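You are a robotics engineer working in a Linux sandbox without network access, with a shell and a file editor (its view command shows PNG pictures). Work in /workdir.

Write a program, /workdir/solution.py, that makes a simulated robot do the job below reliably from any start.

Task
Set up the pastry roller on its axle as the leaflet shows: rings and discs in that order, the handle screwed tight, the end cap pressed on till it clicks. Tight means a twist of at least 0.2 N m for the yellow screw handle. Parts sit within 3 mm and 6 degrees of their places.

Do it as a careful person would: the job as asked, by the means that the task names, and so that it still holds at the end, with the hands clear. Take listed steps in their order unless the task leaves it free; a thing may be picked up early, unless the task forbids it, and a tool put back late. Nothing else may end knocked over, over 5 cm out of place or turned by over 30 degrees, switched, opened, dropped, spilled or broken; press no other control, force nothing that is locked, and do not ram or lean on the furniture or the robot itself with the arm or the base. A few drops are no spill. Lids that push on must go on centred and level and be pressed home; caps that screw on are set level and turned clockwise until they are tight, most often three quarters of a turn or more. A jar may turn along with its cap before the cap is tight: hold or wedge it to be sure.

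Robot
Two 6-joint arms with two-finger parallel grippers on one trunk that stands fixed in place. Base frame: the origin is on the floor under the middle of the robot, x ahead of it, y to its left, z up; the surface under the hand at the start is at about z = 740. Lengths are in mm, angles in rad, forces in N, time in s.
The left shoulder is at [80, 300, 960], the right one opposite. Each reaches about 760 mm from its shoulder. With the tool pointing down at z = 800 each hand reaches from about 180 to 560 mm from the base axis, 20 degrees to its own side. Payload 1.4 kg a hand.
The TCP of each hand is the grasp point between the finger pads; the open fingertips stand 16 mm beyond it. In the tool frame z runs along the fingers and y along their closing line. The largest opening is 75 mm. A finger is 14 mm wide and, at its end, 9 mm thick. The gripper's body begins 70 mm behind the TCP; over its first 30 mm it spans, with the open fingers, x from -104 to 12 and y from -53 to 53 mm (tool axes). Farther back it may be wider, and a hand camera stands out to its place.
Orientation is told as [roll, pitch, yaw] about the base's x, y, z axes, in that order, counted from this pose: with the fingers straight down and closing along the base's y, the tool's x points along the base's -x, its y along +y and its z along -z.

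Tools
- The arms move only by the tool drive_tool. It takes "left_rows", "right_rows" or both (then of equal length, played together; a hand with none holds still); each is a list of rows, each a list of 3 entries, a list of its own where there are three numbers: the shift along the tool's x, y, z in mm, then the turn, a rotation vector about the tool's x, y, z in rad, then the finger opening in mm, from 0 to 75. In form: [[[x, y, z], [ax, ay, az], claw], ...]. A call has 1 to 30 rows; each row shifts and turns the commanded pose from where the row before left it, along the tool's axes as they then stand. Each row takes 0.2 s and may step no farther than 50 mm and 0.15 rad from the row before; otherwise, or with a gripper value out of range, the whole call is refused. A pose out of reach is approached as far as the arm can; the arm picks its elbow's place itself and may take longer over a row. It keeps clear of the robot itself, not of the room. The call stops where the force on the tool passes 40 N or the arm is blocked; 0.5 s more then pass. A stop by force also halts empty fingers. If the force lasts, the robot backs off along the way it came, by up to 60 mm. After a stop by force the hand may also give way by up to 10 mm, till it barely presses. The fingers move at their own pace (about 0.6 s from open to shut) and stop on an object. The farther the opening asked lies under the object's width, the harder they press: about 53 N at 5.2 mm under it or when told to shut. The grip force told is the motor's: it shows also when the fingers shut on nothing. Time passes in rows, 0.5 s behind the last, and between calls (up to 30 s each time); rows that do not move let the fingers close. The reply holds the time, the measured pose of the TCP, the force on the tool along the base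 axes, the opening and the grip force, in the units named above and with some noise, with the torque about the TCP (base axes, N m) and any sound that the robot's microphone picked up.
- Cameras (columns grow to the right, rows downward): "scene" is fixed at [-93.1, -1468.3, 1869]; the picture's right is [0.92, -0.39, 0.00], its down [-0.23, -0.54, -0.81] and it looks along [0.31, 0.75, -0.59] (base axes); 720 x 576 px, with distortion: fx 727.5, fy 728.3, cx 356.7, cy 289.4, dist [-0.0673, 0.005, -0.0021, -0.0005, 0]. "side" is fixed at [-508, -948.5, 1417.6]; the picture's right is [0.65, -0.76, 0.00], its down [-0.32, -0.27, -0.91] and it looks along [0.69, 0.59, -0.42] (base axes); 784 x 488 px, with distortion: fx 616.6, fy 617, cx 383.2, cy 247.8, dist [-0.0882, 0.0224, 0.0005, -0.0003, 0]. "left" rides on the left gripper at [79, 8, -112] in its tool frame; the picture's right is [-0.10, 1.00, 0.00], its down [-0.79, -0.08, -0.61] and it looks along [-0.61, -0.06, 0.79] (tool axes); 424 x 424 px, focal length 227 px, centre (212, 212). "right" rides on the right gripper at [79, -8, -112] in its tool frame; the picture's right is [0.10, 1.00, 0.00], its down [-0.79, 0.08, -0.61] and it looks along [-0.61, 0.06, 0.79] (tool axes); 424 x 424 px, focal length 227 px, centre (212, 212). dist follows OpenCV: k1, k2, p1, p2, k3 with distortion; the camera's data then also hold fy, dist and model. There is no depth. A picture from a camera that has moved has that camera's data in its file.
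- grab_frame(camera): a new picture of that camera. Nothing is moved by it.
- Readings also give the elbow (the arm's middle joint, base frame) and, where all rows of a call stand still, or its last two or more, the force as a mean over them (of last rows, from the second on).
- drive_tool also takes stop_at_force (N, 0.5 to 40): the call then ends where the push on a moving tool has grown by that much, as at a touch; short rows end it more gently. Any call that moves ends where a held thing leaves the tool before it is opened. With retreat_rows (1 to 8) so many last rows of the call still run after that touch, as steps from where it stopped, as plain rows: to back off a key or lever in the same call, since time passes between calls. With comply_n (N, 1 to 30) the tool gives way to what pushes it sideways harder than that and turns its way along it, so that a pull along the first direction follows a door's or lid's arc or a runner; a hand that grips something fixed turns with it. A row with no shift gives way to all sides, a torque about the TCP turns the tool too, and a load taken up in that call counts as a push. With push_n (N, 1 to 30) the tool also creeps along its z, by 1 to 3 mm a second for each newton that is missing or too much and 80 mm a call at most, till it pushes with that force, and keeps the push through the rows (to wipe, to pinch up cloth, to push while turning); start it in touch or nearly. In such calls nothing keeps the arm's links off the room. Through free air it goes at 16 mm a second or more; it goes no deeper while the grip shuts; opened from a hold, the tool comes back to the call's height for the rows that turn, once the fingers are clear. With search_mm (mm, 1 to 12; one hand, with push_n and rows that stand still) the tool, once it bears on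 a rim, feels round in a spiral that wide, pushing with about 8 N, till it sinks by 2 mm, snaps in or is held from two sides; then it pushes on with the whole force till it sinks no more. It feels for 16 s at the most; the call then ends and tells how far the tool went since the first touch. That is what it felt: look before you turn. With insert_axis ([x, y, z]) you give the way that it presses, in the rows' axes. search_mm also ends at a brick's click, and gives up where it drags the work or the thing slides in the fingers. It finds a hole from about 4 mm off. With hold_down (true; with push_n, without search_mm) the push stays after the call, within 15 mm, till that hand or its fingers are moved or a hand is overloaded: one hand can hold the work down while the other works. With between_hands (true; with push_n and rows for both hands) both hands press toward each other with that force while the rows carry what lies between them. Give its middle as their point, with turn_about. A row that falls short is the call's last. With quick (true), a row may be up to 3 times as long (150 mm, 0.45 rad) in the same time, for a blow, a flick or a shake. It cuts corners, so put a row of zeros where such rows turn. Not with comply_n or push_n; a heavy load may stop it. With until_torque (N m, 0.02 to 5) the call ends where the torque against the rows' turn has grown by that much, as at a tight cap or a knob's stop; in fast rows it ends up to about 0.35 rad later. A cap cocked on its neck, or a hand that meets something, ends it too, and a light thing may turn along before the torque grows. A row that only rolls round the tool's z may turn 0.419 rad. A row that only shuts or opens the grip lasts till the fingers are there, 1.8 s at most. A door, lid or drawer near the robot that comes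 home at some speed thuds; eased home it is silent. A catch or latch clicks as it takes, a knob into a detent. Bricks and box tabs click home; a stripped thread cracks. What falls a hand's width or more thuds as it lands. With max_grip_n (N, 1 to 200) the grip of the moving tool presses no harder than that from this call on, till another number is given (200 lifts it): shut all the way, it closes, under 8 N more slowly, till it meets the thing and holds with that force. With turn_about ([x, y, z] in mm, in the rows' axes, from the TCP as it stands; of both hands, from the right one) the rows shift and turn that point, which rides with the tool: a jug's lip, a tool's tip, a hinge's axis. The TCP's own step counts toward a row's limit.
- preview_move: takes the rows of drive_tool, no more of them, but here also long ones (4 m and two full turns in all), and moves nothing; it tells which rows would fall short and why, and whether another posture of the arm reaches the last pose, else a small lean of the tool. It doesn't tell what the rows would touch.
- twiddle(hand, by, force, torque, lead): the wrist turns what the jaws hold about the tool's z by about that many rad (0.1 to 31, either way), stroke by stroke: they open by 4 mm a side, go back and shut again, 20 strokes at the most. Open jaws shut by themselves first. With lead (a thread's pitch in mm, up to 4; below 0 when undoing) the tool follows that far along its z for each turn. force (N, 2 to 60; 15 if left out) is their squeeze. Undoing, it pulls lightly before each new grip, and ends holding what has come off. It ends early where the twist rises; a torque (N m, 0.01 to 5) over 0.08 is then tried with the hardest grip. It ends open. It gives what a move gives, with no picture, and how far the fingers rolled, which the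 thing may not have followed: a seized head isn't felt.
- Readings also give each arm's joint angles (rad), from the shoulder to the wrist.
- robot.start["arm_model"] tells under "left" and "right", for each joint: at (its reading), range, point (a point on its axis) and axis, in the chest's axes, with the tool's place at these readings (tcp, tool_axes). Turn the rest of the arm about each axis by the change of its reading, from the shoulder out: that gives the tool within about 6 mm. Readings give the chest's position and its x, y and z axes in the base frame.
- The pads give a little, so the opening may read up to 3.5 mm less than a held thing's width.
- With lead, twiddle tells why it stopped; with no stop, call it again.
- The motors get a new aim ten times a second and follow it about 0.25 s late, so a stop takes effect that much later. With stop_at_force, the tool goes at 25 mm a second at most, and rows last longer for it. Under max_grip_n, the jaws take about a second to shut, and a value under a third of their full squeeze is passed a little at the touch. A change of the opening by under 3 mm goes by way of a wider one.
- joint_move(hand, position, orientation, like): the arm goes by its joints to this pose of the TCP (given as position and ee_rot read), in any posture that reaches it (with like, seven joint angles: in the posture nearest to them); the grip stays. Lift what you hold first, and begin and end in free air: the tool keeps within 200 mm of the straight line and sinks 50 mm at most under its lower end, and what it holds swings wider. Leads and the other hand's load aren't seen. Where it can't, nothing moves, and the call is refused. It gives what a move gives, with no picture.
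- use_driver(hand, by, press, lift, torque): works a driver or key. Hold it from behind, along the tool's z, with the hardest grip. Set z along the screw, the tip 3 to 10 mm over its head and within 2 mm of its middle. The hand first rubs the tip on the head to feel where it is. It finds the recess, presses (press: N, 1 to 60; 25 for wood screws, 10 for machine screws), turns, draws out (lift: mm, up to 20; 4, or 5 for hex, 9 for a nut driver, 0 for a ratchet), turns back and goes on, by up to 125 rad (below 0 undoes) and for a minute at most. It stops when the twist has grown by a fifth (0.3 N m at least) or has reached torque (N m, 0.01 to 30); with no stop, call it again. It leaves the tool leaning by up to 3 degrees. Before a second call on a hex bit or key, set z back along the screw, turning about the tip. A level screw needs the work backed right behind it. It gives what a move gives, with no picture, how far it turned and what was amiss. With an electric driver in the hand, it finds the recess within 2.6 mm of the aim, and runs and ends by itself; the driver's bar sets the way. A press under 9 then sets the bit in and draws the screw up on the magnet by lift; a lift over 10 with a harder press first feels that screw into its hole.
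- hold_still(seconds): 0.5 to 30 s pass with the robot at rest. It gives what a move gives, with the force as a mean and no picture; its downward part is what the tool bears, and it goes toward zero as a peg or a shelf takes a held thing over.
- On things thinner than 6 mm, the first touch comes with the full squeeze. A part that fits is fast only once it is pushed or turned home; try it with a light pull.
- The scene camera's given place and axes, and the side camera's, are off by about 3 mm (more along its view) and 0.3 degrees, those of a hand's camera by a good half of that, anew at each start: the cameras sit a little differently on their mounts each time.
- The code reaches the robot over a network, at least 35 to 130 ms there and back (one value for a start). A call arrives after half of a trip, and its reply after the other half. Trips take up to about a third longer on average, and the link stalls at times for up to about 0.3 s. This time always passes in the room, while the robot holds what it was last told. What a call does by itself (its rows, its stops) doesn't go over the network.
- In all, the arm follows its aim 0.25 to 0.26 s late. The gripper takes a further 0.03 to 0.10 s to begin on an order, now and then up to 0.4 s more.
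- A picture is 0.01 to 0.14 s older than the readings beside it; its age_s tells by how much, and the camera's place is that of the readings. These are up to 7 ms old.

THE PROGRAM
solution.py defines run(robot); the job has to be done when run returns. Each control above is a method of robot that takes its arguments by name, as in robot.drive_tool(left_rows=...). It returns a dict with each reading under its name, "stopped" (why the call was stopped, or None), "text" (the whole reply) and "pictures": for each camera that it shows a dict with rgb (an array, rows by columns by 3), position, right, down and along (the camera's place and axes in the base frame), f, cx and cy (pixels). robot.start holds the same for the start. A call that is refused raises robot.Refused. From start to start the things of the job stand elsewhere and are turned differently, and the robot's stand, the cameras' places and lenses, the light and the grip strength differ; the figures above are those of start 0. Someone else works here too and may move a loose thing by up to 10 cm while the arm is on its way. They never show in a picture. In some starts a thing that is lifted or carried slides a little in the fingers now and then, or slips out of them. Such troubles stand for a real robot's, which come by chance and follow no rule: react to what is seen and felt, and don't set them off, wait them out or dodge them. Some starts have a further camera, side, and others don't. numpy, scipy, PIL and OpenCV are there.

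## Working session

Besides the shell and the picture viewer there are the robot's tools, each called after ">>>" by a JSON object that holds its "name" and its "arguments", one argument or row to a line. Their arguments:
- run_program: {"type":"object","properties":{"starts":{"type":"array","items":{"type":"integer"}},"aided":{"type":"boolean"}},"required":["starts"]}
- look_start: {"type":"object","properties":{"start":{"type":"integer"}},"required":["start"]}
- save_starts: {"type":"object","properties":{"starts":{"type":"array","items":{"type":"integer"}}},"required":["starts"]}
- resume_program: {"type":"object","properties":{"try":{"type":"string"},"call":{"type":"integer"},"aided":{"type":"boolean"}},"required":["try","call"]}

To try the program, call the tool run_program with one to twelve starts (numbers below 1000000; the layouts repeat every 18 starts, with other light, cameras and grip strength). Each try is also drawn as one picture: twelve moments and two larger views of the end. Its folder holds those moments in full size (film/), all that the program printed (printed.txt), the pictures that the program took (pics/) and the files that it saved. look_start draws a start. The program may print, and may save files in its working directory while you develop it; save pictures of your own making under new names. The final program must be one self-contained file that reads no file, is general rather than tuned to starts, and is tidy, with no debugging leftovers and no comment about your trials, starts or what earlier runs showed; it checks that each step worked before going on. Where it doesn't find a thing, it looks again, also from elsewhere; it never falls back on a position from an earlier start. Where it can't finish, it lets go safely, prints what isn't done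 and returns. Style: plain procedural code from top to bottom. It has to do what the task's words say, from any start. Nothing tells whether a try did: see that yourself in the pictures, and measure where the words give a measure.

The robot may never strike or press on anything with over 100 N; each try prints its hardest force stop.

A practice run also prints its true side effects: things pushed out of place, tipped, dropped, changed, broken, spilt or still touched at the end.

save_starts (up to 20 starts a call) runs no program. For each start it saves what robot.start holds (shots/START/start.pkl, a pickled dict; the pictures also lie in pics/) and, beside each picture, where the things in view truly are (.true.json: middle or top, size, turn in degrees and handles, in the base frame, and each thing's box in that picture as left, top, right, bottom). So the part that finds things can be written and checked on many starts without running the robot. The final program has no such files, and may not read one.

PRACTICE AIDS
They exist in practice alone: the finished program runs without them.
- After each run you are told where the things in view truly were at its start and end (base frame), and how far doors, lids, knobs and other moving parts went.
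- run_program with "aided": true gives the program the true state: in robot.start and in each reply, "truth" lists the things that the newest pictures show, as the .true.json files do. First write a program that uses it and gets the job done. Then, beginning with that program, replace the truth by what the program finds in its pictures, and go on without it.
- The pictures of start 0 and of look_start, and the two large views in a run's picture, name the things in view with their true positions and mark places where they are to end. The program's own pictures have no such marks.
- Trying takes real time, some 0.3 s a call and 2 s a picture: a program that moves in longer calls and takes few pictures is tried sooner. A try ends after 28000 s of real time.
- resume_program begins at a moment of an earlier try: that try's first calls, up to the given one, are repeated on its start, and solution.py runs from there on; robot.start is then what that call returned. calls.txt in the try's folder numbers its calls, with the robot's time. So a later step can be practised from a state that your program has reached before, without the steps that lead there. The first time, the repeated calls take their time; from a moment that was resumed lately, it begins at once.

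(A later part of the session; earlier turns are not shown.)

>>> {"name": "run_program", "arguments": {
  "starts": [149,150,151,152,153,154,155,156,157,158,159,160],
  "aided": true
}}

```text
start 149: the program ran to its end; ended at 1168 s after 577 calls; force stops 0; side effects: none; picture: runs/032_start149/film.png
truly, at the start (base frame, mm): white guide ring middle [427.0, 0.0, 761.0], turned -45.0 degrees; yellow fluted disc middle [244.0, 61.0, 761.0], turned -45.0 degrees; orange ribbed ring middle [449.0, -141.0, 749.0], turned -163.0 degrees; yellow fluted disc middle [366.0, 61.0, 761.0], turned -45.0 degrees; green dotted ring middle [672.0, -44.0, 749.0], turned 24.0 degrees; yellow fluted disc middle [487.0, 61.0, 761.0], turned -45.0 degrees; blue grooved ring middle [564.0, 22.0, 749.0], turned 110.0 degrees; yellow fluted disc middle [305.0, 0.0, 761.0], turned -45.0 degrees; white guide ring middle [366.0, 182.0, 761.0], turned -45.0 degrees; yellow screw handle middle [599.0, -91.0, 772.0], turned -43.0 degrees; black end cap middle [547.0, 220.0, 749.0], turned -137.0 degrees; wooden peg board middle [366.0, 61.0, 751.0], turned -45.0 degrees; yellow pineapple cookie middle [164.0, 249.0, 757.0], turned -45.0 degrees; brown cocoa cookie middle [211.0, 296.0, 757.0], turned -45.0 degrees; brown cocoa cookie middle [117.0, 202.0, 757.0], turned -45.0 degrees; roller axle middle [509.0, -102.0, 844.0], turned -45.0 degrees
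truly, at the end (base frame, mm): white guide ring middle [509.0, -102.0, 923.0], turned -31.0 degrees; yellow fluted disc middle [509.0, -102.0, 857.0], turned -116.0 degrees; orange ribbed ring middle [508.0, -102.0, 843.0], turned -174.0 degrees; yellow fluted disc middle [508.0, -102.0, 829.0], turned -86.0 degrees; green dotted ring middle [509.0, -102.0, 871.0], turned 19.0 degrees; yellow fluted disc middle [509.0, -102.0, 913.0], turned -26.0 degrees; blue grooved ring middle [509.0, -102.0, 899.0], turned 118.0 degrees; yellow fluted disc middle [509.0, -102.0, 885.0], turned -86.0 degrees; white guide ring middle [508.0, -102.0, 819.0], turned -111.0 degrees; yellow screw handle middle [509.0, -102.0, 960.0], turned -122.0 degrees; black end cap middle [509.0, -102.0, 992.0], turned -168.0 degrees; brown cocoa cookie middle [257.0, 436.0, 757.0], turned -45.0 degrees; yellow pineapple cookie middle [211.0, 389.0, 757.0], turned -45.0 degrees; white sugar cookie middle [164.0, 342.0, 757.0], turned -45.0 degrees; yellow pineapple cookie middle [304.0, 389.0, 757.0], turned -45.0 degrees; brown cocoa cookie middle [211.0, 296.0, 757.0], turned -45.0 degrees
The roller is set up.

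start 150: the program ran to its end; ended at 795 s after 373 calls; force stops 0; side effects: none; picture: runs/032_start150/film.png
truly, at the start (base frame, mm): white guide ring middle [419.0, -217.0, 761.0], turned -90.0 degrees; yellow fluted disc middle [334.0, -44.0, 761.0], turned -90.0 degrees; orange ribbed ring middle [565.0, -438.0, 749.0], turned -6.0 degrees; yellow fluted disc middle [420.0, -131.0, 761.0], turned -90.0 degrees; green dotted ring middle [462.0, -485.0, 749.0], turned -100.0 degrees; yellow fluted disc middle [505.0, -217.0, 761.0], turned -90.0 degrees; blue grooved ring middle [469.0, -328.0, 749.0], turned 156.0 degrees; yellow fluted disc middle [334.0, -130.0, 761.0], turned -90.0 degrees; white guide ring middle [506.0, -45.0, 761.0], turned -90.0 degrees; yellow screw handle middle [377.0, -478.0, 772.0], turned 165.0 degrees; black end cap middle [629.0, -477.0, 749.0], turned -90.0 degrees; roller axle middle [388.0, -382.0, 844.0], turned -90.0 degrees; clear gift box middle [383.0, 328.0, 758.0], turned -90.0 degrees; yellow pineapple cookie middle [326.0, 176.0, 757.0], turned -90.0 degrees; brown cocoa cookie middle [392.0, 176.0, 757.0], turned -90.0 degrees; brown cocoa cookie middle [326.0, 110.0, 757.0], turned -90.0 degrees
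truly, at the end (base frame, mm): white guide ring middle [388.0, -382.0, 819.0], turned -139.0 degrees; yellow fluted disc middle [388.0, -382.0, 885.0], turned -151.0 degrees; orange ribbed ring middle [388.0, -382.0, 843.0], turned -8.0 degrees; yellow fluted disc middle [388.0, -382.0, 829.0], turned -118.0 degrees; green dotted ring middle [388.0, -382.0, 871.0], turned -85.0 degrees; yellow fluted disc middle [388.0, -382.0, 857.0], turned -151.0 degrees; blue grooved ring middle [388.0, -382.0, 899.0], turned 143.0 degrees; yellow fluted disc middle [388.0, -382.0, 913.0], turned -152.0 degrees; white guide ring middle [388.0, -382.0, 923.0], turned -146.0 degrees; yellow screw handle middle [388.0, -382.0, 960.0], turned 160.0 degrees; black end cap middle [388.0, -382.0, 993.0], turned -87.0 degrees; roller axle middle [388.0, -382.0, 844.0], turned -92.0 degrees; clear gift box middle [383.0, 328.0, 758.0], turned -90.0 degrees; yellow pineapple cookie middle [326.0, 176.0, 757.0], turned -90.0 degrees; red divider strip middle [517.0, 423.0, 760.0], turned -90.0 degrees
The roller is set up.

start 151: the program ran to its end; ended at 1100 s after 501 calls; force stops 0; side effects: none; picture: runs/032_start151/film.png
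truly, at the start (base frame, mm): white guide ring middle [479.0, -29.0, 761.0], turned -48.0 degrees; yellow fluted disc middle [300.0, 41.0, 761.0], turned -48.0 degrees; orange ribbed ring middle [710.0, -29.0, 749.0], turned 80.0 degrees; yellow fluted disc middle [421.0, 35.0, 761.0], turned -48.0 degrees; green dotted ring middle [581.0, -67.0, 749.0], turned 28.0 degrees; yellow fluted disc middle [542.0, 28.0, 761.0], turned -48.0 degrees; blue grooved ring middle [286.0, 166.0, 749.0], turned -138.0 degrees; yellow fluted disc middle [357.0, -23.0, 761.0], turned -48.0 degrees; white guide ring middle [427.0, 156.0, 761.0], turned -48.0 degrees; yellow screw handle middle [564.0, 201.0, 772.0], turned -72.0 degrees; black end cap middle [523.0, -252.0, 749.0], turned -42.0 degrees; brown cocoa cookie middle [153.0, 167.0, 757.0], turned -45.0 degrees; yellow pineapple cookie middle [199.0, 214.0, 757.0], turned -45.0 degrees; brown cocoa cookie middle [246.0, 260.0, 757.0], turned -45.0 degrees; yellow pineapple cookie middle [106.0, 214.0, 757.0], turned -45.0 degrees; brown cocoa cookie middle [153.0, 260.0, 757.0], turned -45.0 degrees
truly, at the end (base frame, mm): white guide ring middle [544.0, -137.0, 819.0], turned -62.0 degrees; yellow fluted disc middle [545.0, -137.0, 913.0], turned -117.0 degrees; orange ribbed ring middle [544.0, -137.0, 843.0], turned 92.0 degrees; yellow fluted disc middle [544.0, -137.0, 829.0], turned -94.0 degrees; green dotted ring middle [545.0, -137.0, 871.0], turned 32.0 degrees; yellow fluted disc middle [545.0, -137.0, 857.0], turned -26.0 degrees; blue grooved ring middle [545.0, -137.0, 899.0], turned 175.0 degrees; yellow fluted disc middle [545.0, -137.0, 885.0], turned -89.0 degrees; white guide ring middle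 [545.0, -137.0, 923.0], turned -72.0 degrees; yellow screw handle middle [544.0, -137.0, 960.0], turned -103.0 degrees; black end cap middle [544.0, -137.0, 993.0], turned -29.0 degrees; leaflet middle [310.0, 661.0, 873.0], turned -45.0 degrees; brown cocoa cookie middle [293.0, 400.0, 757.0], turned -45.0 degrees; yellow pineapple cookie middle [246.0, 354.0, 757.0], turned -45.0 degrees; red divider strip middle [113.0, 570.0, 760.0], turned -45.0 degrees; red divider strip middle [89.0, 546.0, 760.0], turned -45.0 degrees
The roller is set up.

start 152: the program ran to its end; ended at 1035 s after 455 calls; force stops 0; side effects: none; picture: runs/032_start152/film.png
truly, at the start (base frame, mm): white guide ring middle [450.0, 92.0, 761.0], turned -45.0 degrees; yellow fluted disc middle [267.0, 153.0, 761.0], turned -45.0 degrees; orange ribbed ring middle [622.0, 185.0, 749.0], turned -73.0 degrees; yellow fluted disc middle [389.0, 153.0, 761.0], turned -45.0 degrees; green dotted ring middle [411.0, -30.0, 753.0], turned -168.0 degrees; yellow fluted disc middle [511.0, 153.0, 761.0], turned -45.0 degrees; blue grooved ring middle [305.0, 8.0, 749.0], turned -108.0 degrees; yellow fluted disc middle [328.0, 92.0, 761.0], turned -45.0 degrees; white guide ring middle [389.0, 274.0, 761.0], turned -45.0 degrees; yellow screw handle middle [603.0, -45.0, 772.0], turned 76.0 degrees; black end cap middle [509.0, 308.0, 749.0], turned 41.0 degrees; brown cocoa cookie middle [211.0, 366.0, 757.0], turned -45.0 degrees; yellow pineapple cookie middle [164.0, 320.0, 757.0], turned -45.0 degrees; roller axle middle [509.0, -31.0, 844.0], turned -45.0 degrees; brown cocoa cookie middle [117.0, 273.0, 757.0], turned -45.0 degrees; long cookie tray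 middle [187.0, 390.0, 744.0], turned -45.0 degrees
truly, at the end (base frame, mm): white guide ring middle [509.0, -31.0, 819.0], turned -58.0 degrees; yellow fluted disc middle [509.0, -31.0, 913.0], turned -131.0 degrees; orange ribbed ring middle [509.0, -31.0, 843.0], turned -105.0 degrees; yellow fluted disc middle [509.0, -32.0, 857.0], turned -51.0 degrees; green dotted ring middle [509.0, -31.0, 871.0], turned 160.0 degrees; yellow fluted disc middle [509.0, -31.0, 885.0], turned -81.0 degrees; blue grooved ring middle [509.0, -32.0, 899.0], turned -127.0 degrees; yellow fluted disc middle [509.0, -31.0, 829.0], turned -82.0 degrees; white guide ring middle [509.0, -31.0, 923.0], turned -73.0 degrees; yellow screw handle middle [509.0, -31.0, 960.0], turned 81.0 degrees; black end cap middle [509.0, -31.0, 993.0], turned 3.0 degrees; yellow pineapple cookie middle [211.0, 460.0, 757.0], turned -45.0 degrees; white sugar cookie middle [164.0, 413.0, 757.0], turned -45.0 degrees; brown cocoa cookie middle [257.0, 506.0, 757.0], turned -45.0 degrees; brown cocoa cookie middle [211.0, 366.0, 757.0], turned -45.0 degrees; yellow pineapple cookie middle [304.0, 460.0, 757.0], turned -45.0 degrees
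The roller is set up.

start 153: the program ran to its end; ended at 889 s after 435 calls; force stops 0; side effects: none; picture: runs/032_start153/film.png
truly, at the start (base frame, mm): white guide ring middle [358.0, -364.0, 761.0], turned -88.0 degrees; yellow fluted disc middle [267.0, -195.0, 761.0], turned -88.0 degrees; orange ribbed ring middle [404.0, -83.0, 749.0], turned 27.0 degrees; yellow fluted disc middle [355.0, -278.0, 761.0], turned -88.0 degrees; green dotted ring middle [270.0, -472.0, 749.0], turned 46.0 degrees; yellow fluted disc middle [444.0, -361.0, 761.0], turned -88.0 degrees; blue grooved ring middle [574.0, -297.0, 749.0], turned -92.0 degrees; yellow fluted disc middle [269.0, -281.0, 761.0], turned -88.0 degrees; white guide ring middle [438.0, -189.0, 761.0], turned -88.0 degrees; yellow screw handle middle [442.0, -540.0, 772.0], turned -149.0 degrees; black end cap middle [560.0, -515.0, 749.0], turned 168.0 degrees; roller axle middle [338.0, -482.0, 844.0], turned -90.0 degrees; clear gift box middle [333.0, 228.0, 758.0], turned -90.0 degrees; red divider strip middle [467.0, 323.0, 760.0], turned -90.0 degrees; wooden peg board middle [355.0, -278.0, 751.0], turned -88.0 degrees; red divider strip middle [500.0, 323.0, 760.0], turned -90.0 degrees
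truly, at the end (base frame, mm): white guide ring middle [338.0, -482.0, 923.0], turned -93.0 degrees; yellow fluted disc middle [337.0, -482.0, 829.0], turned -170.0 degrees; orange ribbed ring middle [338.0, -482.0, 843.0], turned -40.0 degrees; yellow fluted disc middle [338.0, -482.0, 857.0], turned -156.0 degrees; green dotted ring middle [338.0, -482.0, 871.0], turned 11.0 degrees; yellow fluted disc middle [338.0, -482.0, 885.0], turned -80.0 degrees; blue grooved ring middle [338.0, -482.0, 899.0], turned -129.0 degrees; yellow fluted disc middle [338.0, -482.0, 913.0], turned -147.0 degrees; white guide ring middle [337.0, -482.0, 819.0], turned -145.0 degrees; yellow screw handle middle [338.0, -482.0, 960.0], turned -150.0 degrees; black end cap middle [338.0, -482.0, 993.0], turned 158.0 degrees; roller axle middle [338.0, -482.0, 844.0], turned -92.0 degrees; wooden peg board middle [354.0, -279.0, 751.0], turned -88.0 degrees; clear gift box middle [333.0, 228.0, 758.0], turned -90.0 degrees; red divider strip middle [467.0, 323.0, 760.0], turned -90.0 degrees; red divider strip middle [500.0, 323.0, 760.0], turned -90.0 degrees
The roller is set up.

start 154: the program ran to its end; ended at 833 s after 405 calls; force stops 1, the hardest at 40 N; side effects: none; picture: runs/032_start154/film.png
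truly, at the start (base frame, mm): white guide ring middle [410.0, -378.0, 761.0], turned -87.0 degrees; yellow fluted disc middle [315.0, -210.0, 761.0], turned -87.0 degrees; orange ribbed ring middle [492.0, -525.0, 749.0], turned -9.0 degrees; yellow fluted disc middle [406.0, -292.0, 761.0], turned -87.0 degrees; green dotted ring middle [612.0, -474.0, 749.0], turned -64.0 degrees; yellow fluted disc middle [496.0, -373.0, 761.0], turned -87.0 degrees; blue grooved ring middle [425.0, -91.0, 749.0], turned 30.0 degrees; yellow fluted disc middle [320.0, -296.0, 761.0], turned -87.0 degrees; white guide ring middle [487.0, -201.0, 761.0], turned -87.0 degrees; yellow screw handle middle [606.0, -240.0, 772.0], turned 105.0 degrees; black end cap middle [601.0, -295.0, 749.0], turned -109.0 degrees; roller axle middle [388.0, -482.0, 844.0], turned -90.0 degrees; clear gift box middle [383.0, 228.0, 758.0], turned -90.0 degrees; wooden peg board middle [406.0, -292.0, 751.0], turned -87.0 degrees; red divider strip middle [517.0, 323.0, 760.0], turned -90.0 degrees; yellow pineapple cookie middle [326.0, 76.0, 757.0], turned -90.0 degrees
truly, at the end (base frame, mm): white guide ring middle [388.0, -482.0, 819.0], turned -100.0 degrees; yellow fluted disc middle [388.0, -482.0, 829.0], turned -170.0 degrees; orange ribbed ring middle [388.0, -482.0, 843.0], turned -23.0 degrees; yellow fluted disc middle [388.0, -482.0, 857.0], turned -98.0 degrees; green dotted ring middle [388.0, -482.0, 871.0], turned -77.0 degrees; yellow fluted disc middle [388.0, -482.0, 913.0], turned -77.0 degrees; blue grooved ring middle [388.0, -482.0, 899.0], turned -32.0 degrees; yellow fluted disc middle [388.0, -482.0, 885.0], turned -137.0 degrees; white guide ring middle [388.0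, -482.0, 923.0], turned -162.0 degrees; yellow screw handle middle [388.0, -482.0, 960.0], turned 94.0 degrees; black end cap middle [388.0, -482.0, 993.0], turned -138.0 degrees; roller axle middle [388.0, -482.0, 844.0], turned -93.0 degrees; wooden peg board middle [406.0, -292.0, 751.0], turned -87.0 degrees; clear gift box middle [383.0, 228.0, 758.0], turned -90.0 degrees
The roller is set up.

start 155: the program ran to its end; ended at 1056 s after 452 calls; force stops 0; side effects: none; picture: runs/032_start155/film.png
truly, at the start (base frame, mm): white guide ring middle [450.0, 21.0, 761.0], turned -45.0 degrees; yellow fluted disc middle [267.0, 82.0, 761.0], turned -45.0 degrees; orange ribbed ring middle [489.0, 210.0, 749.0], turned -67.0 degrees; yellow fluted disc middle [389.0, 82.0, 761.0], turned -45.0 degrees; green dotted ring middle [555.0, 155.0, 749.0], turned 2.0 degrees; yellow fluted disc middle [511.0, 82.0, 761.0], turned -45.0 degrees; blue grooved ring middle [350.0, -89.0, 749.0], turned 22.0 degrees; yellow fluted disc middle [328.0, 21.0, 761.0], turned -45.0 degrees; white guide ring middle [389.0, 204.0, 761.0], turned -45.0 degrees; yellow screw handle middle [563.0, 25.0, 772.0], turned 10.0 degrees; black end cap middle [633.0, 36.0, 749.0], turned -66.0 degrees; brown cocoa cookie middle [211.0, 296.0, 757.0], turned -45.0 degrees; yellow pineapple cookie middle [164.0, 249.0, 757.0], turned -45.0 degrees; wooden peg board middle [389.0, 82.0, 751.0], turned -45.0 degrees; long cookie tray middle [187.0, 319.0, 744.0], turned -45.0 degrees; white sugar cookie middle [164.0, 342.0, 757.0], turned -45.0 degrees
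truly, at the end (base frame, mm): white guide ring middle [509.0, -102.0, 819.0], turned -31.0 degrees; yellow fluted disc middle [509.0, -102.0, 857.0], turned -111.0 degrees; orange ribbed ring middle [509.0, -102.0, 843.0], turned -136.0 degrees; yellow fluted disc middle [509.0, -102.0, 913.0], turned -84.0 degrees; green dotted ring middle [509.0, -102.0, 871.0], turned -84.0 degrees; yellow fluted disc middle [509.0, -102.0, 885.0], turned -88.0 degrees; blue grooved ring middle [509.0, -102.0, 899.0], turned 9.0 degrees; yellow fluted disc middle [509.0, -102.0, 829.0], turned -81.0 degrees; white guide ring middle [509.0, -102.0, 923.0], turned -68.0 degrees; yellow screw handle middle [509.0, -102.0, 960.0], turned 20.0 degrees; black end cap middle [509.0, -102.0, 993.0], turned -63.0 degrees; brown cocoa cookie middle [257.0, 436.0, 757.0], turned -45.0 degrees; yellow pineapple cookie middle [211.0, 389.0, 757.0], turned -45.0 degrees; yellow pineapple cookie middle [304.0, 389.0, 757.0], turned -45.0 degrees; white sugar cookie middle [164.0, 342.0, 757.0], turned -45.0 degrees; leaflet middle [275.0, 696.0, 873.0], turned -45.0 degrees
The roller is set up.

start 156: the program ran to its end; ended at 957 s after 444 calls; force stops 0; side effects: none; picture: runs/032_start156/film.png
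truly, at the start (base frame, mm): white guide ring middle [414.0, 127.0, 761.0], turned -45.0 degrees; yellow fluted disc middle [232.0, 188.0, 761.0], turned -45.0 degrees; orange ribbed ring middle [610.0, 38.0, 749.0], turned -37.0 degrees; yellow fluted disc middle [354.0, 188.0, 761.0], turned -45.0 degrees; green dotted ring middle [547.0, 216.0, 749.0], turned 65.0 degrees; yellow fluted disc middle [475.0, 188.0, 761.0], turned -45.0 degrees; blue grooved ring middle [307.0, 376.0, 749.0], turned -148.0 degrees; yellow fluted disc middle [293.0, 127.0, 761.0], turned -45.0 degrees; white guide ring middle [354.0, 310.0, 761.0], turned -45.0 degrees; yellow screw handle middle [523.0, 79.0, 772.0], turned -8.0 degrees; black end cap middle [523.0, 287.0, 749.0], turned 162.0 degrees; brown cocoa cookie middle [175.0, 402.0, 757.0], turned -45.0 degrees; yellow pineapple cookie middle [129.0, 355.0, 757.0], turned -45.0 degrees; brown cocoa cookie middle [82.0, 308.0, 757.0], turned -45.0 degrees; wooden peg board middle [354.0, 188.0, 751.0], turned -45.0 degrees; long cookie tray middle [152.0, 425.0, 744.0], turned -45.0 degrees
truly, at the end (base frame, mm): white guide ring middle [474.0, 4.0, 819.0], turned -91.0 degrees; yellow fluted disc middle [474.0, 4.0, 829.0], turned -165.0 degrees; orange ribbed ring middle [473.0, 4.0, 843.0], turned -55.0 degrees; yellow fluted disc middle [473.0, 4.0, 885.0], turned -56.0 degrees; green dotted ring middle [474.0, 4.0, 871.0], turned 36.0 degrees; yellow fluted disc middle [474.0, 4.0, 913.0], turned -85.0 degrees; blue grooved ring middle [474.0, 4.0, 899.0], turned -152.0 degrees; yellow fluted disc middle [473.0, 4.0, 857.0], turned -73.0 degrees; white guide ring middle [474.0, 4.0, 923.0], turned -85.0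 degrees; yellow screw handle middle [474.0, 4.0, 960.0], turned 15.0 degrees; black end cap middle [474.0, 4.0, 993.0], turned 129.0 degrees; yellow pineapple cookie middle [175.0, 495.0, 757.0], turned -45.0 degrees; yellow pineapple cookie middle [269.0, 495.0, 757.0], turned -45.0 degrees; brown cocoa cookie middle [175.0, 402.0, 757.0], turned -45.0 degrees; brown cocoa cookie middle [222.0, 542.0, 757.0], turned -45.0 degrees; white sugar cookie middle [129.0, 448.0, 757.0], turned -45.0 degrees
The roller is set up.

start 157: the program ran to its end; ended at 944 s after 461 calls; force stops 0; side effects: none; picture: runs/032_start157/film.png
truly, at the start (base frame, mm): white guide ring middle [433.0, -11.0, 761.0], turned -50.0 degrees; yellow fluted disc middle [256.0, 64.0, 761.0], turned -50.0 degrees; orange ribbed ring middle [633.0, -131.0, 749.0], turned 21.0 degrees; yellow fluted disc middle [377.0, 54.0, 761.0], turned -50.0 degrees; green dotted ring middle [295.0, 223.0, 749.0], turned -135.0 degrees; yellow fluted disc middle [499.0, 44.0, 761.0], turned -50.0 degrees; blue grooved ring middle [322.0, 119.0, 765.0], turned -50.0 degrees; yellow fluted disc middle [312.0, -2.0, 761.0], turned -50.0 degrees; white guide ring middle [387.0, 175.0, 761.0], turned -50.0 degrees; yellow screw handle middle [585.0, 134.0, 772.0], turned -21.0 degrees; black end cap middle [625.0, -35.0, 749.0], turned 70.0 degrees; yellow pineapple cookie middle [164.0, 249.0, 757.0], turned -45.0 degrees; brown cocoa cookie middle [211.0, 296.0, 757.0], turned -45.0 degrees; brown cocoa cookie middle [117.0, 202.0, 757.0], turned -45.0 degrees; wooden peg board middle [377.0, 54.0, 751.0], turned -50.0 degrees; long cookie tray middle [187.0, 319.0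, 744.0], turned -45.0 degrees
truly, at the end (base frame, mm): white guide ring middle [509.0, -102.0, 819.0], turned -66.0 degrees; yellow fluted disc middle [509.0, -102.0, 857.0], turned -115.0 degrees; orange ribbed ring middle [509.0, -102.0, 843.0], turned 25.0 degrees; yellow fluted disc middle [508.0, -102.0, 913.0], turned -86.0 degrees; green dotted ring middle [509.0, -102.0, 871.0], turned 178.0 degrees; yellow fluted disc middle [509.0, -102.0, 885.0], turned -26.0 degrees; blue grooved ring middle [509.0, -102.0, 899.0], turned -108.0 degrees; yellow fluted disc middle [509.0, -102.0, 829.0], turned -87.0 degrees; white guide ring middle [509.0, -102.0, 923.0], turned -75.0 degrees; yellow screw handle middle [509.0, -102.0, 960.0], turned -26.0 degrees; black end cap middle [509.0, -102.0, 993.0], turned 60.0 degrees; brown cocoa cookie middle [257.0, 436.0, 757.0], turned -45.0 degrees; yellow pineapple cookie middle [211.0, 389.0, 757.0], turned -45.0 degrees; yellow pineapple cookie middle [304.0, 389.0, 757.0], turned -45.0 degrees; leaflet middle [275.0, 696.0, 873.0], turned -45.0 degrees; white sugar cookie middle [164.0, 342.0, 757.0], turned -45.0 degrees
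The roller is set up.

start 158: the program ran to its end; ended at 1101 s after 579 calls; force stops 0; side effects: none; picture: runs/032_start158/film.png
truly, at the start (base frame, mm): white guide ring middle [412.0, 31.0, 761.0], turned -48.0 degrees; yellow fluted disc middle [233.0, 101.0, 761.0], turned -48.0 degrees; orange ribbed ring middle [272.0, 283.0, 749.0], turned -75.0 degrees; yellow fluted disc middle [355.0, 95.0, 761.0], turned -48.0 degrees; green dotted ring middle [567.0, -91.0, 749.0], turned -149.0 degrees; yellow fluted disc middle [476.0, 89.0, 761.0], turned -48.0 degrees; blue grooved ring middle [538.0, 207.0, 749.0], turned -132.0 degrees; yellow fluted disc middle [291.0, 37.0, 761.0], turned -48.0 degrees; white guide ring middle [361.0, 216.0, 761.0], turned -48.0 degrees; yellow screw handle middle [557.0, 15.0, 772.0], turned 65.0 degrees; black end cap middle [619.0, -29.0, 749.0], turned 129.0 degrees; wooden peg board middle [355.0, 95.0, 751.0], turned -48.0 degrees; roller axle middle [474.0, -66.0, 844.0], turned -45.0 degrees; brown cocoa cookie middle [175.0, 331.0, 757.0], turned -45.0 degrees; yellow pineapple cookie middle [129.0, 284.0, 757.0], turned -45.0 degrees; long cookie tray middle [152.0, 354.0, 744.0], turned -45.0 degrees
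truly, at the end (base frame, mm): white guide ring middle [473.0, -67.0, 923.0], turned -55.0 degrees; yellow fluted disc middle [473.0, -66.0, 885.0], turned -136.0 degrees; orange ribbed ring middle [473.0, -66.0, 843.0], turned -115.0 degrees; yellow fluted disc middle [473.0, -66.0, 829.0], turned -81.0 degrees; green dotted ring middle [473.0, -66.0, 871.0], turned -125.0 degrees; yellow fluted disc middle [473.0, -66.0, 913.0], turned -87.0 degrees; blue grooved ring middle [473.0, -66.0, 899.0], turned -162.0 degrees; yellow fluted disc middle [473.0, -66.0, 857.0], turned -80.0 degrees; white guide ring middle [473.0, -66.0, 819.0], turned -97.0 degrees; yellow screw handle middle [474.0, -66.0, 960.0], turned 40.0 degrees; black end cap middle [474.0, -66.0, 992.0], turned 108.0 degrees; brown cocoa cookie middle [222.0, 471.0, 757.0], turned -45.0 degrees; yellow pineapple cookie middle [175.0, 424.0, 757.0], turned -45.0 degrees; yellow pineapple cookie middle [269.0, 424.0, 757.0], turned -45.0 degrees; white sugar cookie middle [129.0, 378.0, 757.0], turned -45.0 degrees; brown cocoa cookie middle [175.0, 331.0, 757.0], turned -45.0 degrees
The roller is set up.

start 159: the program ran to its end; ended at 1047 s after 481 calls; force stops 0; side effects: none; picture: runs/032_start159/film.png
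truly, at the start (base frame, mm): white guide ring middle [389.0, 121.0, 761.0], turned -44.0 degrees; yellow fluted disc middle [205.0, 178.0, 761.0], turned -44.0 degrees; orange ribbed ring middle [489.0, 18.0, 749.0], turned 46.0 degrees; yellow fluted disc middle [327.0, 180.0, 761.0], turned -44.0 degrees; green dotted ring middle [586.0, 73.0, 749.0], turned 112.0 degrees; yellow fluted disc middle [449.0, 182.0, 761.0], turned -44.0 degrees; blue grooved ring middle [411.0, 332.0, 749.0], turned 136.0 degrees; yellow fluted disc middle [267.0, 119.0, 761.0], turned -44.0 degrees; white guide ring middle [325.0, 302.0, 761.0], turned -44.0 degrees; yellow screw handle middle [546.0, 153.0, 772.0], turned -138.0 degrees; black end cap middle [558.0, -103.0, 749.0], turned 47.0 degrees; roller axle middle [438.0, -31.0, 844.0], turned -45.0 degrees; wooden peg board middle [327.0, 180.0, 751.0], turned -44.0 degrees; long cookie tray middle [117.0, 390.0, 744.0], turned -45.0 degrees; yellow pineapple cookie middle [233.0, 460.0, 757.0], turned -45.0 degrees; leaflet middle [617.0, 348.0, 873.0], turned -49.0 degrees
truly, at the end (base frame, mm): white guide ring middle [438.0, -31.0, 819.0], turned -95.0 degrees; yellow fluted disc middle [438.0, -31.0, 913.0], turned -133.0 degrees; orange ribbed ring middle [439.0, -31.0, 843.0], turned 124.0 degrees; yellow fluted disc middle [439.0, -31.0, 885.0], turned -65.0 degrees; green dotted ring middle [438.0, -31.0, 871.0], turned 101.0 degrees; yellow fluted disc middle [438.0, -31.0, 857.0], turned -91.0 degrees; blue grooved ring middle [438.0, -31.0, 899.0], turned 86.0 degrees; yellow fluted disc middle [438.0, -31.0, 829.0], turned -78.0 degrees; white guide ring middle [438.0, -31.0, 923.0], turned -89.0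 degrees; yellow screw handle middle [438.0, -31.0, 960.0], turned -179.0 degrees; black end cap middle [438.0, -31.0, 992.0], turned 61.0 degrees; yellow pineapple cookie middle [233.0, 460.0, 757.0], turned -45.0 degrees; brown cocoa cookie middle [186.0, 506.0, 757.0], turned -45.0 degrees; yellow pineapple cookie middle [140.0, 460.0, 757.0], turned -45.0 degrees; brown cocoa cookie middle [140.0, 366.0, 757.0], turned -45.0 degrees; long cookie tray middle [117.0, 390.0, 744.0], turned -45.0 degrees
The roller is set up.

start 160: the program ran to its end; ended at 861 s after 401 calls; force stops 0; side effects: none; picture: runs/032_start160/film.png
truly, at the start (base frame, mm): white guide ring middle [413.0, -333.0, 761.0], turned -103.0 degrees; yellow fluted disc middle [367.0, -146.0, 761.0], turned -103.0 degrees; orange ribbed ring middle [303.0, -360.0, 754.0], turned 142.0 degrees; yellow fluted disc middle [432.0, -249.0, 761.0], turned -103.0 degrees; green dotted ring middle [432.0, -548.0, 753.0], turned -39.0 degrees; yellow fluted disc middle [496.0, -352.0, 761.0], turned -103.0 degrees; blue grooved ring middle [455.0, -104.0, 753.0], turned -151.0 degrees; yellow fluted disc middle [348.0, -230.0, 761.0], turned -103.0 degrees; white guide ring middle [534.0, -184.0, 761.0], turned -103.0 degrees; yellow screw handle middle [581.0, -573.0, 772.0], turned -38.0 degrees; black end cap middle [620.0, -292.0, 749.0], turned 104.0 degrees; clear gift box middle [383.0, 228.0, 758.0], turned -90.0 degrees; roller axle middle [388.0, -482.0, 844.0], turned -90.0 degrees; wooden peg board middle [432.0, -249.0, 751.0], turned -103.0 degrees; red divider strip middle [517.0, 323.0, 760.0], turned -90.0 degrees; yellow pineapple cookie middle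 [326.0, 76.0, 757.0], turned -90.0 degrees
truly, at the end (base frame, mm): white guide ring middle [388.0, -482.0, 923.0], turned -119.0 degrees; yellow fluted disc middle [388.0, -482.0, 885.0], turned -166.0 degrees; orange ribbed ring middle [388.0, -482.0, 843.0], turned 156.0 degrees; yellow fluted disc middle [388.0, -482.0, 829.0], turned -166.0 degrees; green dotted ring middle [388.0, -482.0, 871.0], turned -37.0 degrees; yellow fluted disc middle [388.0, -482.0, 913.0], turned -168.0 degrees; blue grooved ring middle [388.0, -482.0, 899.0], turned 111.0 degrees; yellow fluted disc middle [388.0, -482.0, 857.0], turned -144.0 degrees; white guide ring middle [388.0, -482.0, 819.0], turned -157.0 degrees; yellow screw handle middle [388.0, -482.0, 960.0], turned -37.0 degrees; black end cap middle [388.0, -482.0, 992.0], turned 75.0 degrees; roller axle middle [388.0, -482.0, 844.0], turned -93.0 degrees; clear gift box middle [383.0, 228.0, 758.0], turned -90.0 degrees; wooden peg board middle [431.0, -249.0, 751.0], turned -103.0 degrees; red divider strip middle [517.0, 323.0, 760.0], turned -90.0 degrees
The roller is set up.
```

```bash
cd /workdir; tail -n 40 /tmp/bash_jobs.1000/8f79d09eab05/stdout | cut -c1-220; cat /tmp/bash_jobs.1000/8f79d09eab05/stderr | tail; python3 ev.py 032 | cut -c1-260
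```

```text
57-    return not reply["stopped"]
58-
59-
60-def follow(robot, hand, path, push=None, **options):
62-
219:def draw_back(robot, hand):
220-    """Take the empty hand up or back, whichever has more room."""
221-    arm, (p, R) = arms[hand], tool_pose(hand)
222-    ways = np.array([45 * UP, 30 * UP - 30 * R[:, 2], -55 * R[:, 2]])
223-    room = clearance(hand, inverse(hand, p + ways, np.array([R] * 3), arm["errors"]), arm["claw"], slack=0.0)
224-    if room.max() > -99:
225-        glide(robot, hand, p + ways[np.argmax(room)], R)
226-
227-
228-def let_go(robot, hand):
axle [472.5 -71.4 740. ] errors [-0.022, 0.003, 0.006, -0.059, -0.018, -0.032, -16.96, 3.474, 1.491, -0.004, -0.013, -0.285, -0.707]
436 [ 0.4  1.2  1.   0.2  1.1 -0.4] post [472.1 -70.6  28.  928. ] ball -1 [ 479.9 -116.4  941. ] 26.0 d -3.4 arm balls [43.8 20.9 69.6 52.9 33.  68.5 16.8 99.2 50.6 43.7  6.6 -3.4]
    elbow [ 293.3 -207.8 1058. ] wrist [ 510.5 -132.5  955.8] clear [-3.4]
0 0 hR30/120
0 1 hL40/60
0 2 dragR hR60/120
0 3 hR50/120
0 4 hR30/120
0 5 hR45/120
0 6 hR30/120
0 7 *rescue-green-r-at0 dragR hR55/120
0 8 hR50/120
0 9 hR30/120
0 10 hR30/120
0 11 hR45/120
0 12 hL55/120
0 13 hR50/120
0 14 hL40/60
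0 15 dL-15* hL40/120
0 16 hR30/120
0 17 gL-20* dL-15* hR35/120

real	13m48.398s
user	13m2.094s
sys	0m43.614s
032_start149 wR dR oR dR DRAG DRAG <161 seen 13mm 0.92> gL s dR dR bR dR wR hR h h h h h h h h h h h h <374 slid 6mm 0.02rad 0.87> hR sp7.7 thr-7 sp7.6 T0.28 T0.50 cL cL h h h h snap15 | call 577 real 2564 cpu 306.
032_start150 wR dR oR dR gR dR bR dR wR hR sp9.0 thr-6 sp7.9 T0.29 T0.65 cR snap15 | call 373 real 1757 cpu 181.
032_start151 gR* wR dR DRAG <106 seen 13mm 0.83> oR <133 axle [-2. -1.  2.] 0.80> dR gR dR bR dR wR hR <262 seen 7mm 0.97> <262 no room> hL* hL* hR hR h h sp7.6 thr-7 sp7.1 T0.48 <463 axle [-0.  3. -1.] 0.93> cR h h snap15 | call 501 real 2286 cpu 298.
032_start152 wR dR oL oL <106 seen 0mm 0.00> oL <129 axle [-2. -1.  3.] 0.81> dL gL dL bR bR dR wL wL hR hR sp9.0 thr-6 sp7.1 T0.26 T0.51 cL cL h h h h snap15 | call 455 real 2243 cpu 263.
032_start153 wR dR oR s s s s h s s h s s h h dR gR dR bR dR wR hR h h sp9.0 thr-6 <290 slid 3mm 0.02rad 0.92> sp7.5 T0.25 T0.50 cR snap15 | call 435 real 1844 cpu 177.
032_start154 SEARCH-handle wR dR oR oR <94 seen 17mm 0.26> oR <[98] NOTE ['stops so far: 1, the hardest at 40 N', 'stopped in row 3 (right hand): the force on the tool passed its limit at 40 N > <[99] NOTE ['stops so far: 1, the hardest at 40 N']> <[100] NOTE 
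032_start155 SEARCH-white wR dR oL oL s <129 axle [-2.  1.  3.] 0.81> dR dR gL gL dL s bR bR dR wR hR sp8.6 thr-7 sp7.6 T0.28 T0.57 cL cL snap15 | call 452 real 2194 cpu 265.
032_start156 wR dR oR <103 axle [-2. -1.  2.] 0.79> dR gL gL dL bL dL wL hL h sp8.6 thr-7 sp7.3 T0.27 T0.66 cL snap15 | call 444 real 2146 cpu 269.
032_start157 wR dR oR dR gR dR bR dR wR s hR <248 gripoff 4mm 0.03rad 0.82> h sp7.7 thr-8 sp7.5 T0.50 <389 axle [ 1.  3. -1.] 0.93> cL cL h h snap15 | call 461 real 1933 cpu 226.
032_start158 wR dR oR dR gR <128 gripoff 3mm 0.04rad 0.82> dR bL bL dL wL hR hR hL hL h sp6.7 thr-7 sp7.4 T0.26 T0.15 T0.30 T0.47 cL snap20 | call 579 real 2454 cpu 269.
032_start159 wR dR <61 gripoff 6mm 0.01rad 0.87> oL oL <117 gripoff 7mm 0.01rad 0.94> <131 axle [0. 1. 3.] 0.82> dL gL dL bL dL* dR dR s wL wL hL sp7.9 thr-8 sp6.9 T0.34 T0.21 T0.57 <454 axle [ 1. -2. -3.] 0.77> cR cR snap15 | call 481 real 2221 cpu 277.
032_start160 SEARCH-handle wR dR oR SEARCH-orange oR dR gR <140 seen 7mm 0.86> gR dR bR dR wR hR h sp8.9 thr-8 sp7.8 T0.24 T0.52 cR snap15 | call 401 real 1835 cpu 186.
```

```bash
cd /workdir; python3 ev.py 032 | grep start154 | cut -c1-1500; sed -n '/^ \[8[0-9]\]/,/^ \[115\]/p' runs/032_start154/say.txt | cut -c1-230 | head -120
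```

```text
032_start154 SEARCH-handle wR dR oR oR <94 seen 17mm 0.26> oR <[98] NOTE ['stops so far: 1, the hardest at 40 N', 'stopped in row 3 (right hand): the force on the tool passed its limit at 40 N > <[99] NOTE ['stops so far: 1, the hardest at 40 N']> <[100] NOTE ['stops so far: 1, the hardest at 40 N']> ! ! ! ! ! ! ! ! ! ! ! ! ! ! dR ! ! ! ! ! ! ! ! ! ! ! ! ! ! ! ! ! ! gR ! ! ! ! ! ! ! ! ! ! ! ! ! ! ! ! ! dR ! ! ! ! ! ! ! ! ! ! ! ! ! ! ! ! bR ! ! ! ! ! ! ! ! ! ! ! ! ! ! ! ! ! ! ! dR ! ! ! ! ! ! ! ! ! ! ! ! ! ! ! wR ! ! ! ! ! ! ! ! ! ! ! ! ! ! ! hR ! ! ! ! ! ! ! ! ! ! ! ! ! ! ! ! h ! ! ! ! h ! ! ! sp8.6 ! thr-8 ! ! ! sp7.1 ! ! ! ! ! ! ! ! ! ! ! ! ! ! ! ! ! ! ! ! ! ! ! ! ! ! ! ! ! ! ! ! ! ! ! ! ! ! ! ! ! ! ! ! ! ! ! ! ! ! ! ! ! ! ! ! ! ! ! ! ! ! ! ! ! ! ! ! ! ! ! ! ! ! ! ! ! ! ! ! ! ! ! ! ! ! ! ! ! ! ! ! ! ! ! T0.38 ! ! ! cR ! ! ! ! ! ! ! ! ! ! ! ! ! ! snap15 ! ! ! ! ! | call 405 real 1825 cpu 190.
 [80] picture right
  bearing [-1.38  2.66 -1.14] [-0.05 -0.45 -0.53] [0.   0.48 0.   0.   1.  ] [89]
  refit 18 [ 0.34 -1.04  1.65 -0.72  1.    0.44 -0.76  2.99] rms 1.17
  seen orange [ 491.6  -526.72  740.  ] [ 0.63 -1.4   0.  ] [0. 0. 1.] 0.95 True [0.95 0.54 0.95]
   settle [ 7.8  -4.51 11.64]
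   settle [ 6.5  -5.47 10.14]
   settle [ 6.26 -5.19  9.11]
   settle [ 6.27 -5.08  9.07]
   settle [ 6.5  -5.15  8.31]
   settle [ 6.7  -5.36  8.39]
   settle [ 6.42 -5.29  8.29]
   settle [ 6.11 -5.16  7.37]
PLAN orange [ 491.6  -526.72  740.  ] ('right', np.float64(-1.007281532100217), np.float64(0.5235987755982988), None)
  travel right 3 22.0 [ 490.27 -524.61  803.86]
 [94] picture right
  bearing [-0.46 -2.02 -2.34] [ 0.97  0.05 -0.06] [0.   0.26 0.   0.   0.  ] [57]
  seen orange [ 487.05 -542.9   740.  ] [ -4.56 -16.18   0.  ] [0. 0. 1.] 0.26 True [0.13 0.2  0.26]
PLAN orange [ 501.56 -570.26  740.  ] ('right', np.float64(-0.2001715433966233), np.float64(0.5235987755982988), None)
  travel right 3 22.0 [ 499.11 -569.77  803.86]
 [97] picture right
  bearing [-1.23 -1.32  1.61] [0.47 0.11 0.03] [0.   0.54 0.   0.   0.  ] [15]
  seen orange [ 503.56 -572.48  740.  ] [ 1.99 -2.22  0.  ] [0. 0. 1.] 0.92 True [0.85 0.53 0.92]
 [98] NOTE ['stops so far: 1, the hardest at 40 N', 'stopped in row 3 (right hand): the force on the tool passed its limit at 40 N (the readings are from after the stop); the commanded pose is now the measured one']
 [99] NOTE ['stops so far: 1, the hardest at 40 N']
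   settle [-0.9  -1.03  3.01]
 [100] NOTE ['stops so far: 1, the hardest at 40 N']
   settle [ 0.41 -1.27  1.28]
 [101] NOTE ['stops so far: 1, the hardest at 40 N']
   settle [-0.18 -0.7   0.08]
 [102] NOTE ['stops so far: 1, the hardest at 40 N']
  grip 46.2 [ 0.92 -0.99  0.62]
 [103] NOTE ['stops so far: 1, the hardest at 40 N']
 [104] NOTE ['stops so far: 1, the hardest at 40 N']
 [105] picture right
  hold [ 8.61  0.02 17.52] [ 0.14  0.   -2.96] [-0.01 -0.    0.01] 0.82 0.92 46.2
  travel right 2 22.0 [ 387.7  -481.67  979.99]
 [106] NOTE ['stops so far: 1, the hardest at 40 N']
 [107] picture right
  hold [ 8.75  0.03 14.56] [ 0.04 -0.34  0.19] [-0.    0.02  0.  ] 0.77 0.77 46.2
  bearing [-1.34 -2.94  2.13] [0.09 0.16 0.59] [0.88 0.61 0.   0.   0.99] [298]
  refit 19 [ 0.42  1.6  -1.89  0.03 -1.32 -0.64 -2.56  0.09] rms 1.20
 [108] NOTE ['stops so far: 1, the hardest at 40 N']
 [109] picture right
  hold [ 8.79 -0.31 14.76] [ 0.05  0.03 -0.07] [-0.  0.  0.] 0.82 0.82 46.2
 [110] NOTE ['stops so far: 1, the hardest at 40 N']
   settle [-0.33 -0.16 -1.23]
 [111] NOTE ['stops so far: 1, the hardest at 40 N']
   settle [0.44 0.13 0.14]
 [112] NOTE ['stops so far: 1, the hardest at 40 N']
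  sink [ 0.57 -0.04  1.23] [ 0.4 -0.1  0.3]
  hop (0, 0) [ 0.57 -0.04 -6.77]
 [113] NOTE ['stops so far: 1, the hardest at 40 N']
  sink [-0.83  0.51  0.17] [0.3 0.1 1.6]
 [114] NOTE ['stops so far: 1, the hardest at 40 N']
  down 85.17386024669372 [ -0.53   0.56 -83.44] [-0.5  0.1  0.6]
 [115] NOTE ['stops so far: 1, the hardest at 40 N']
```

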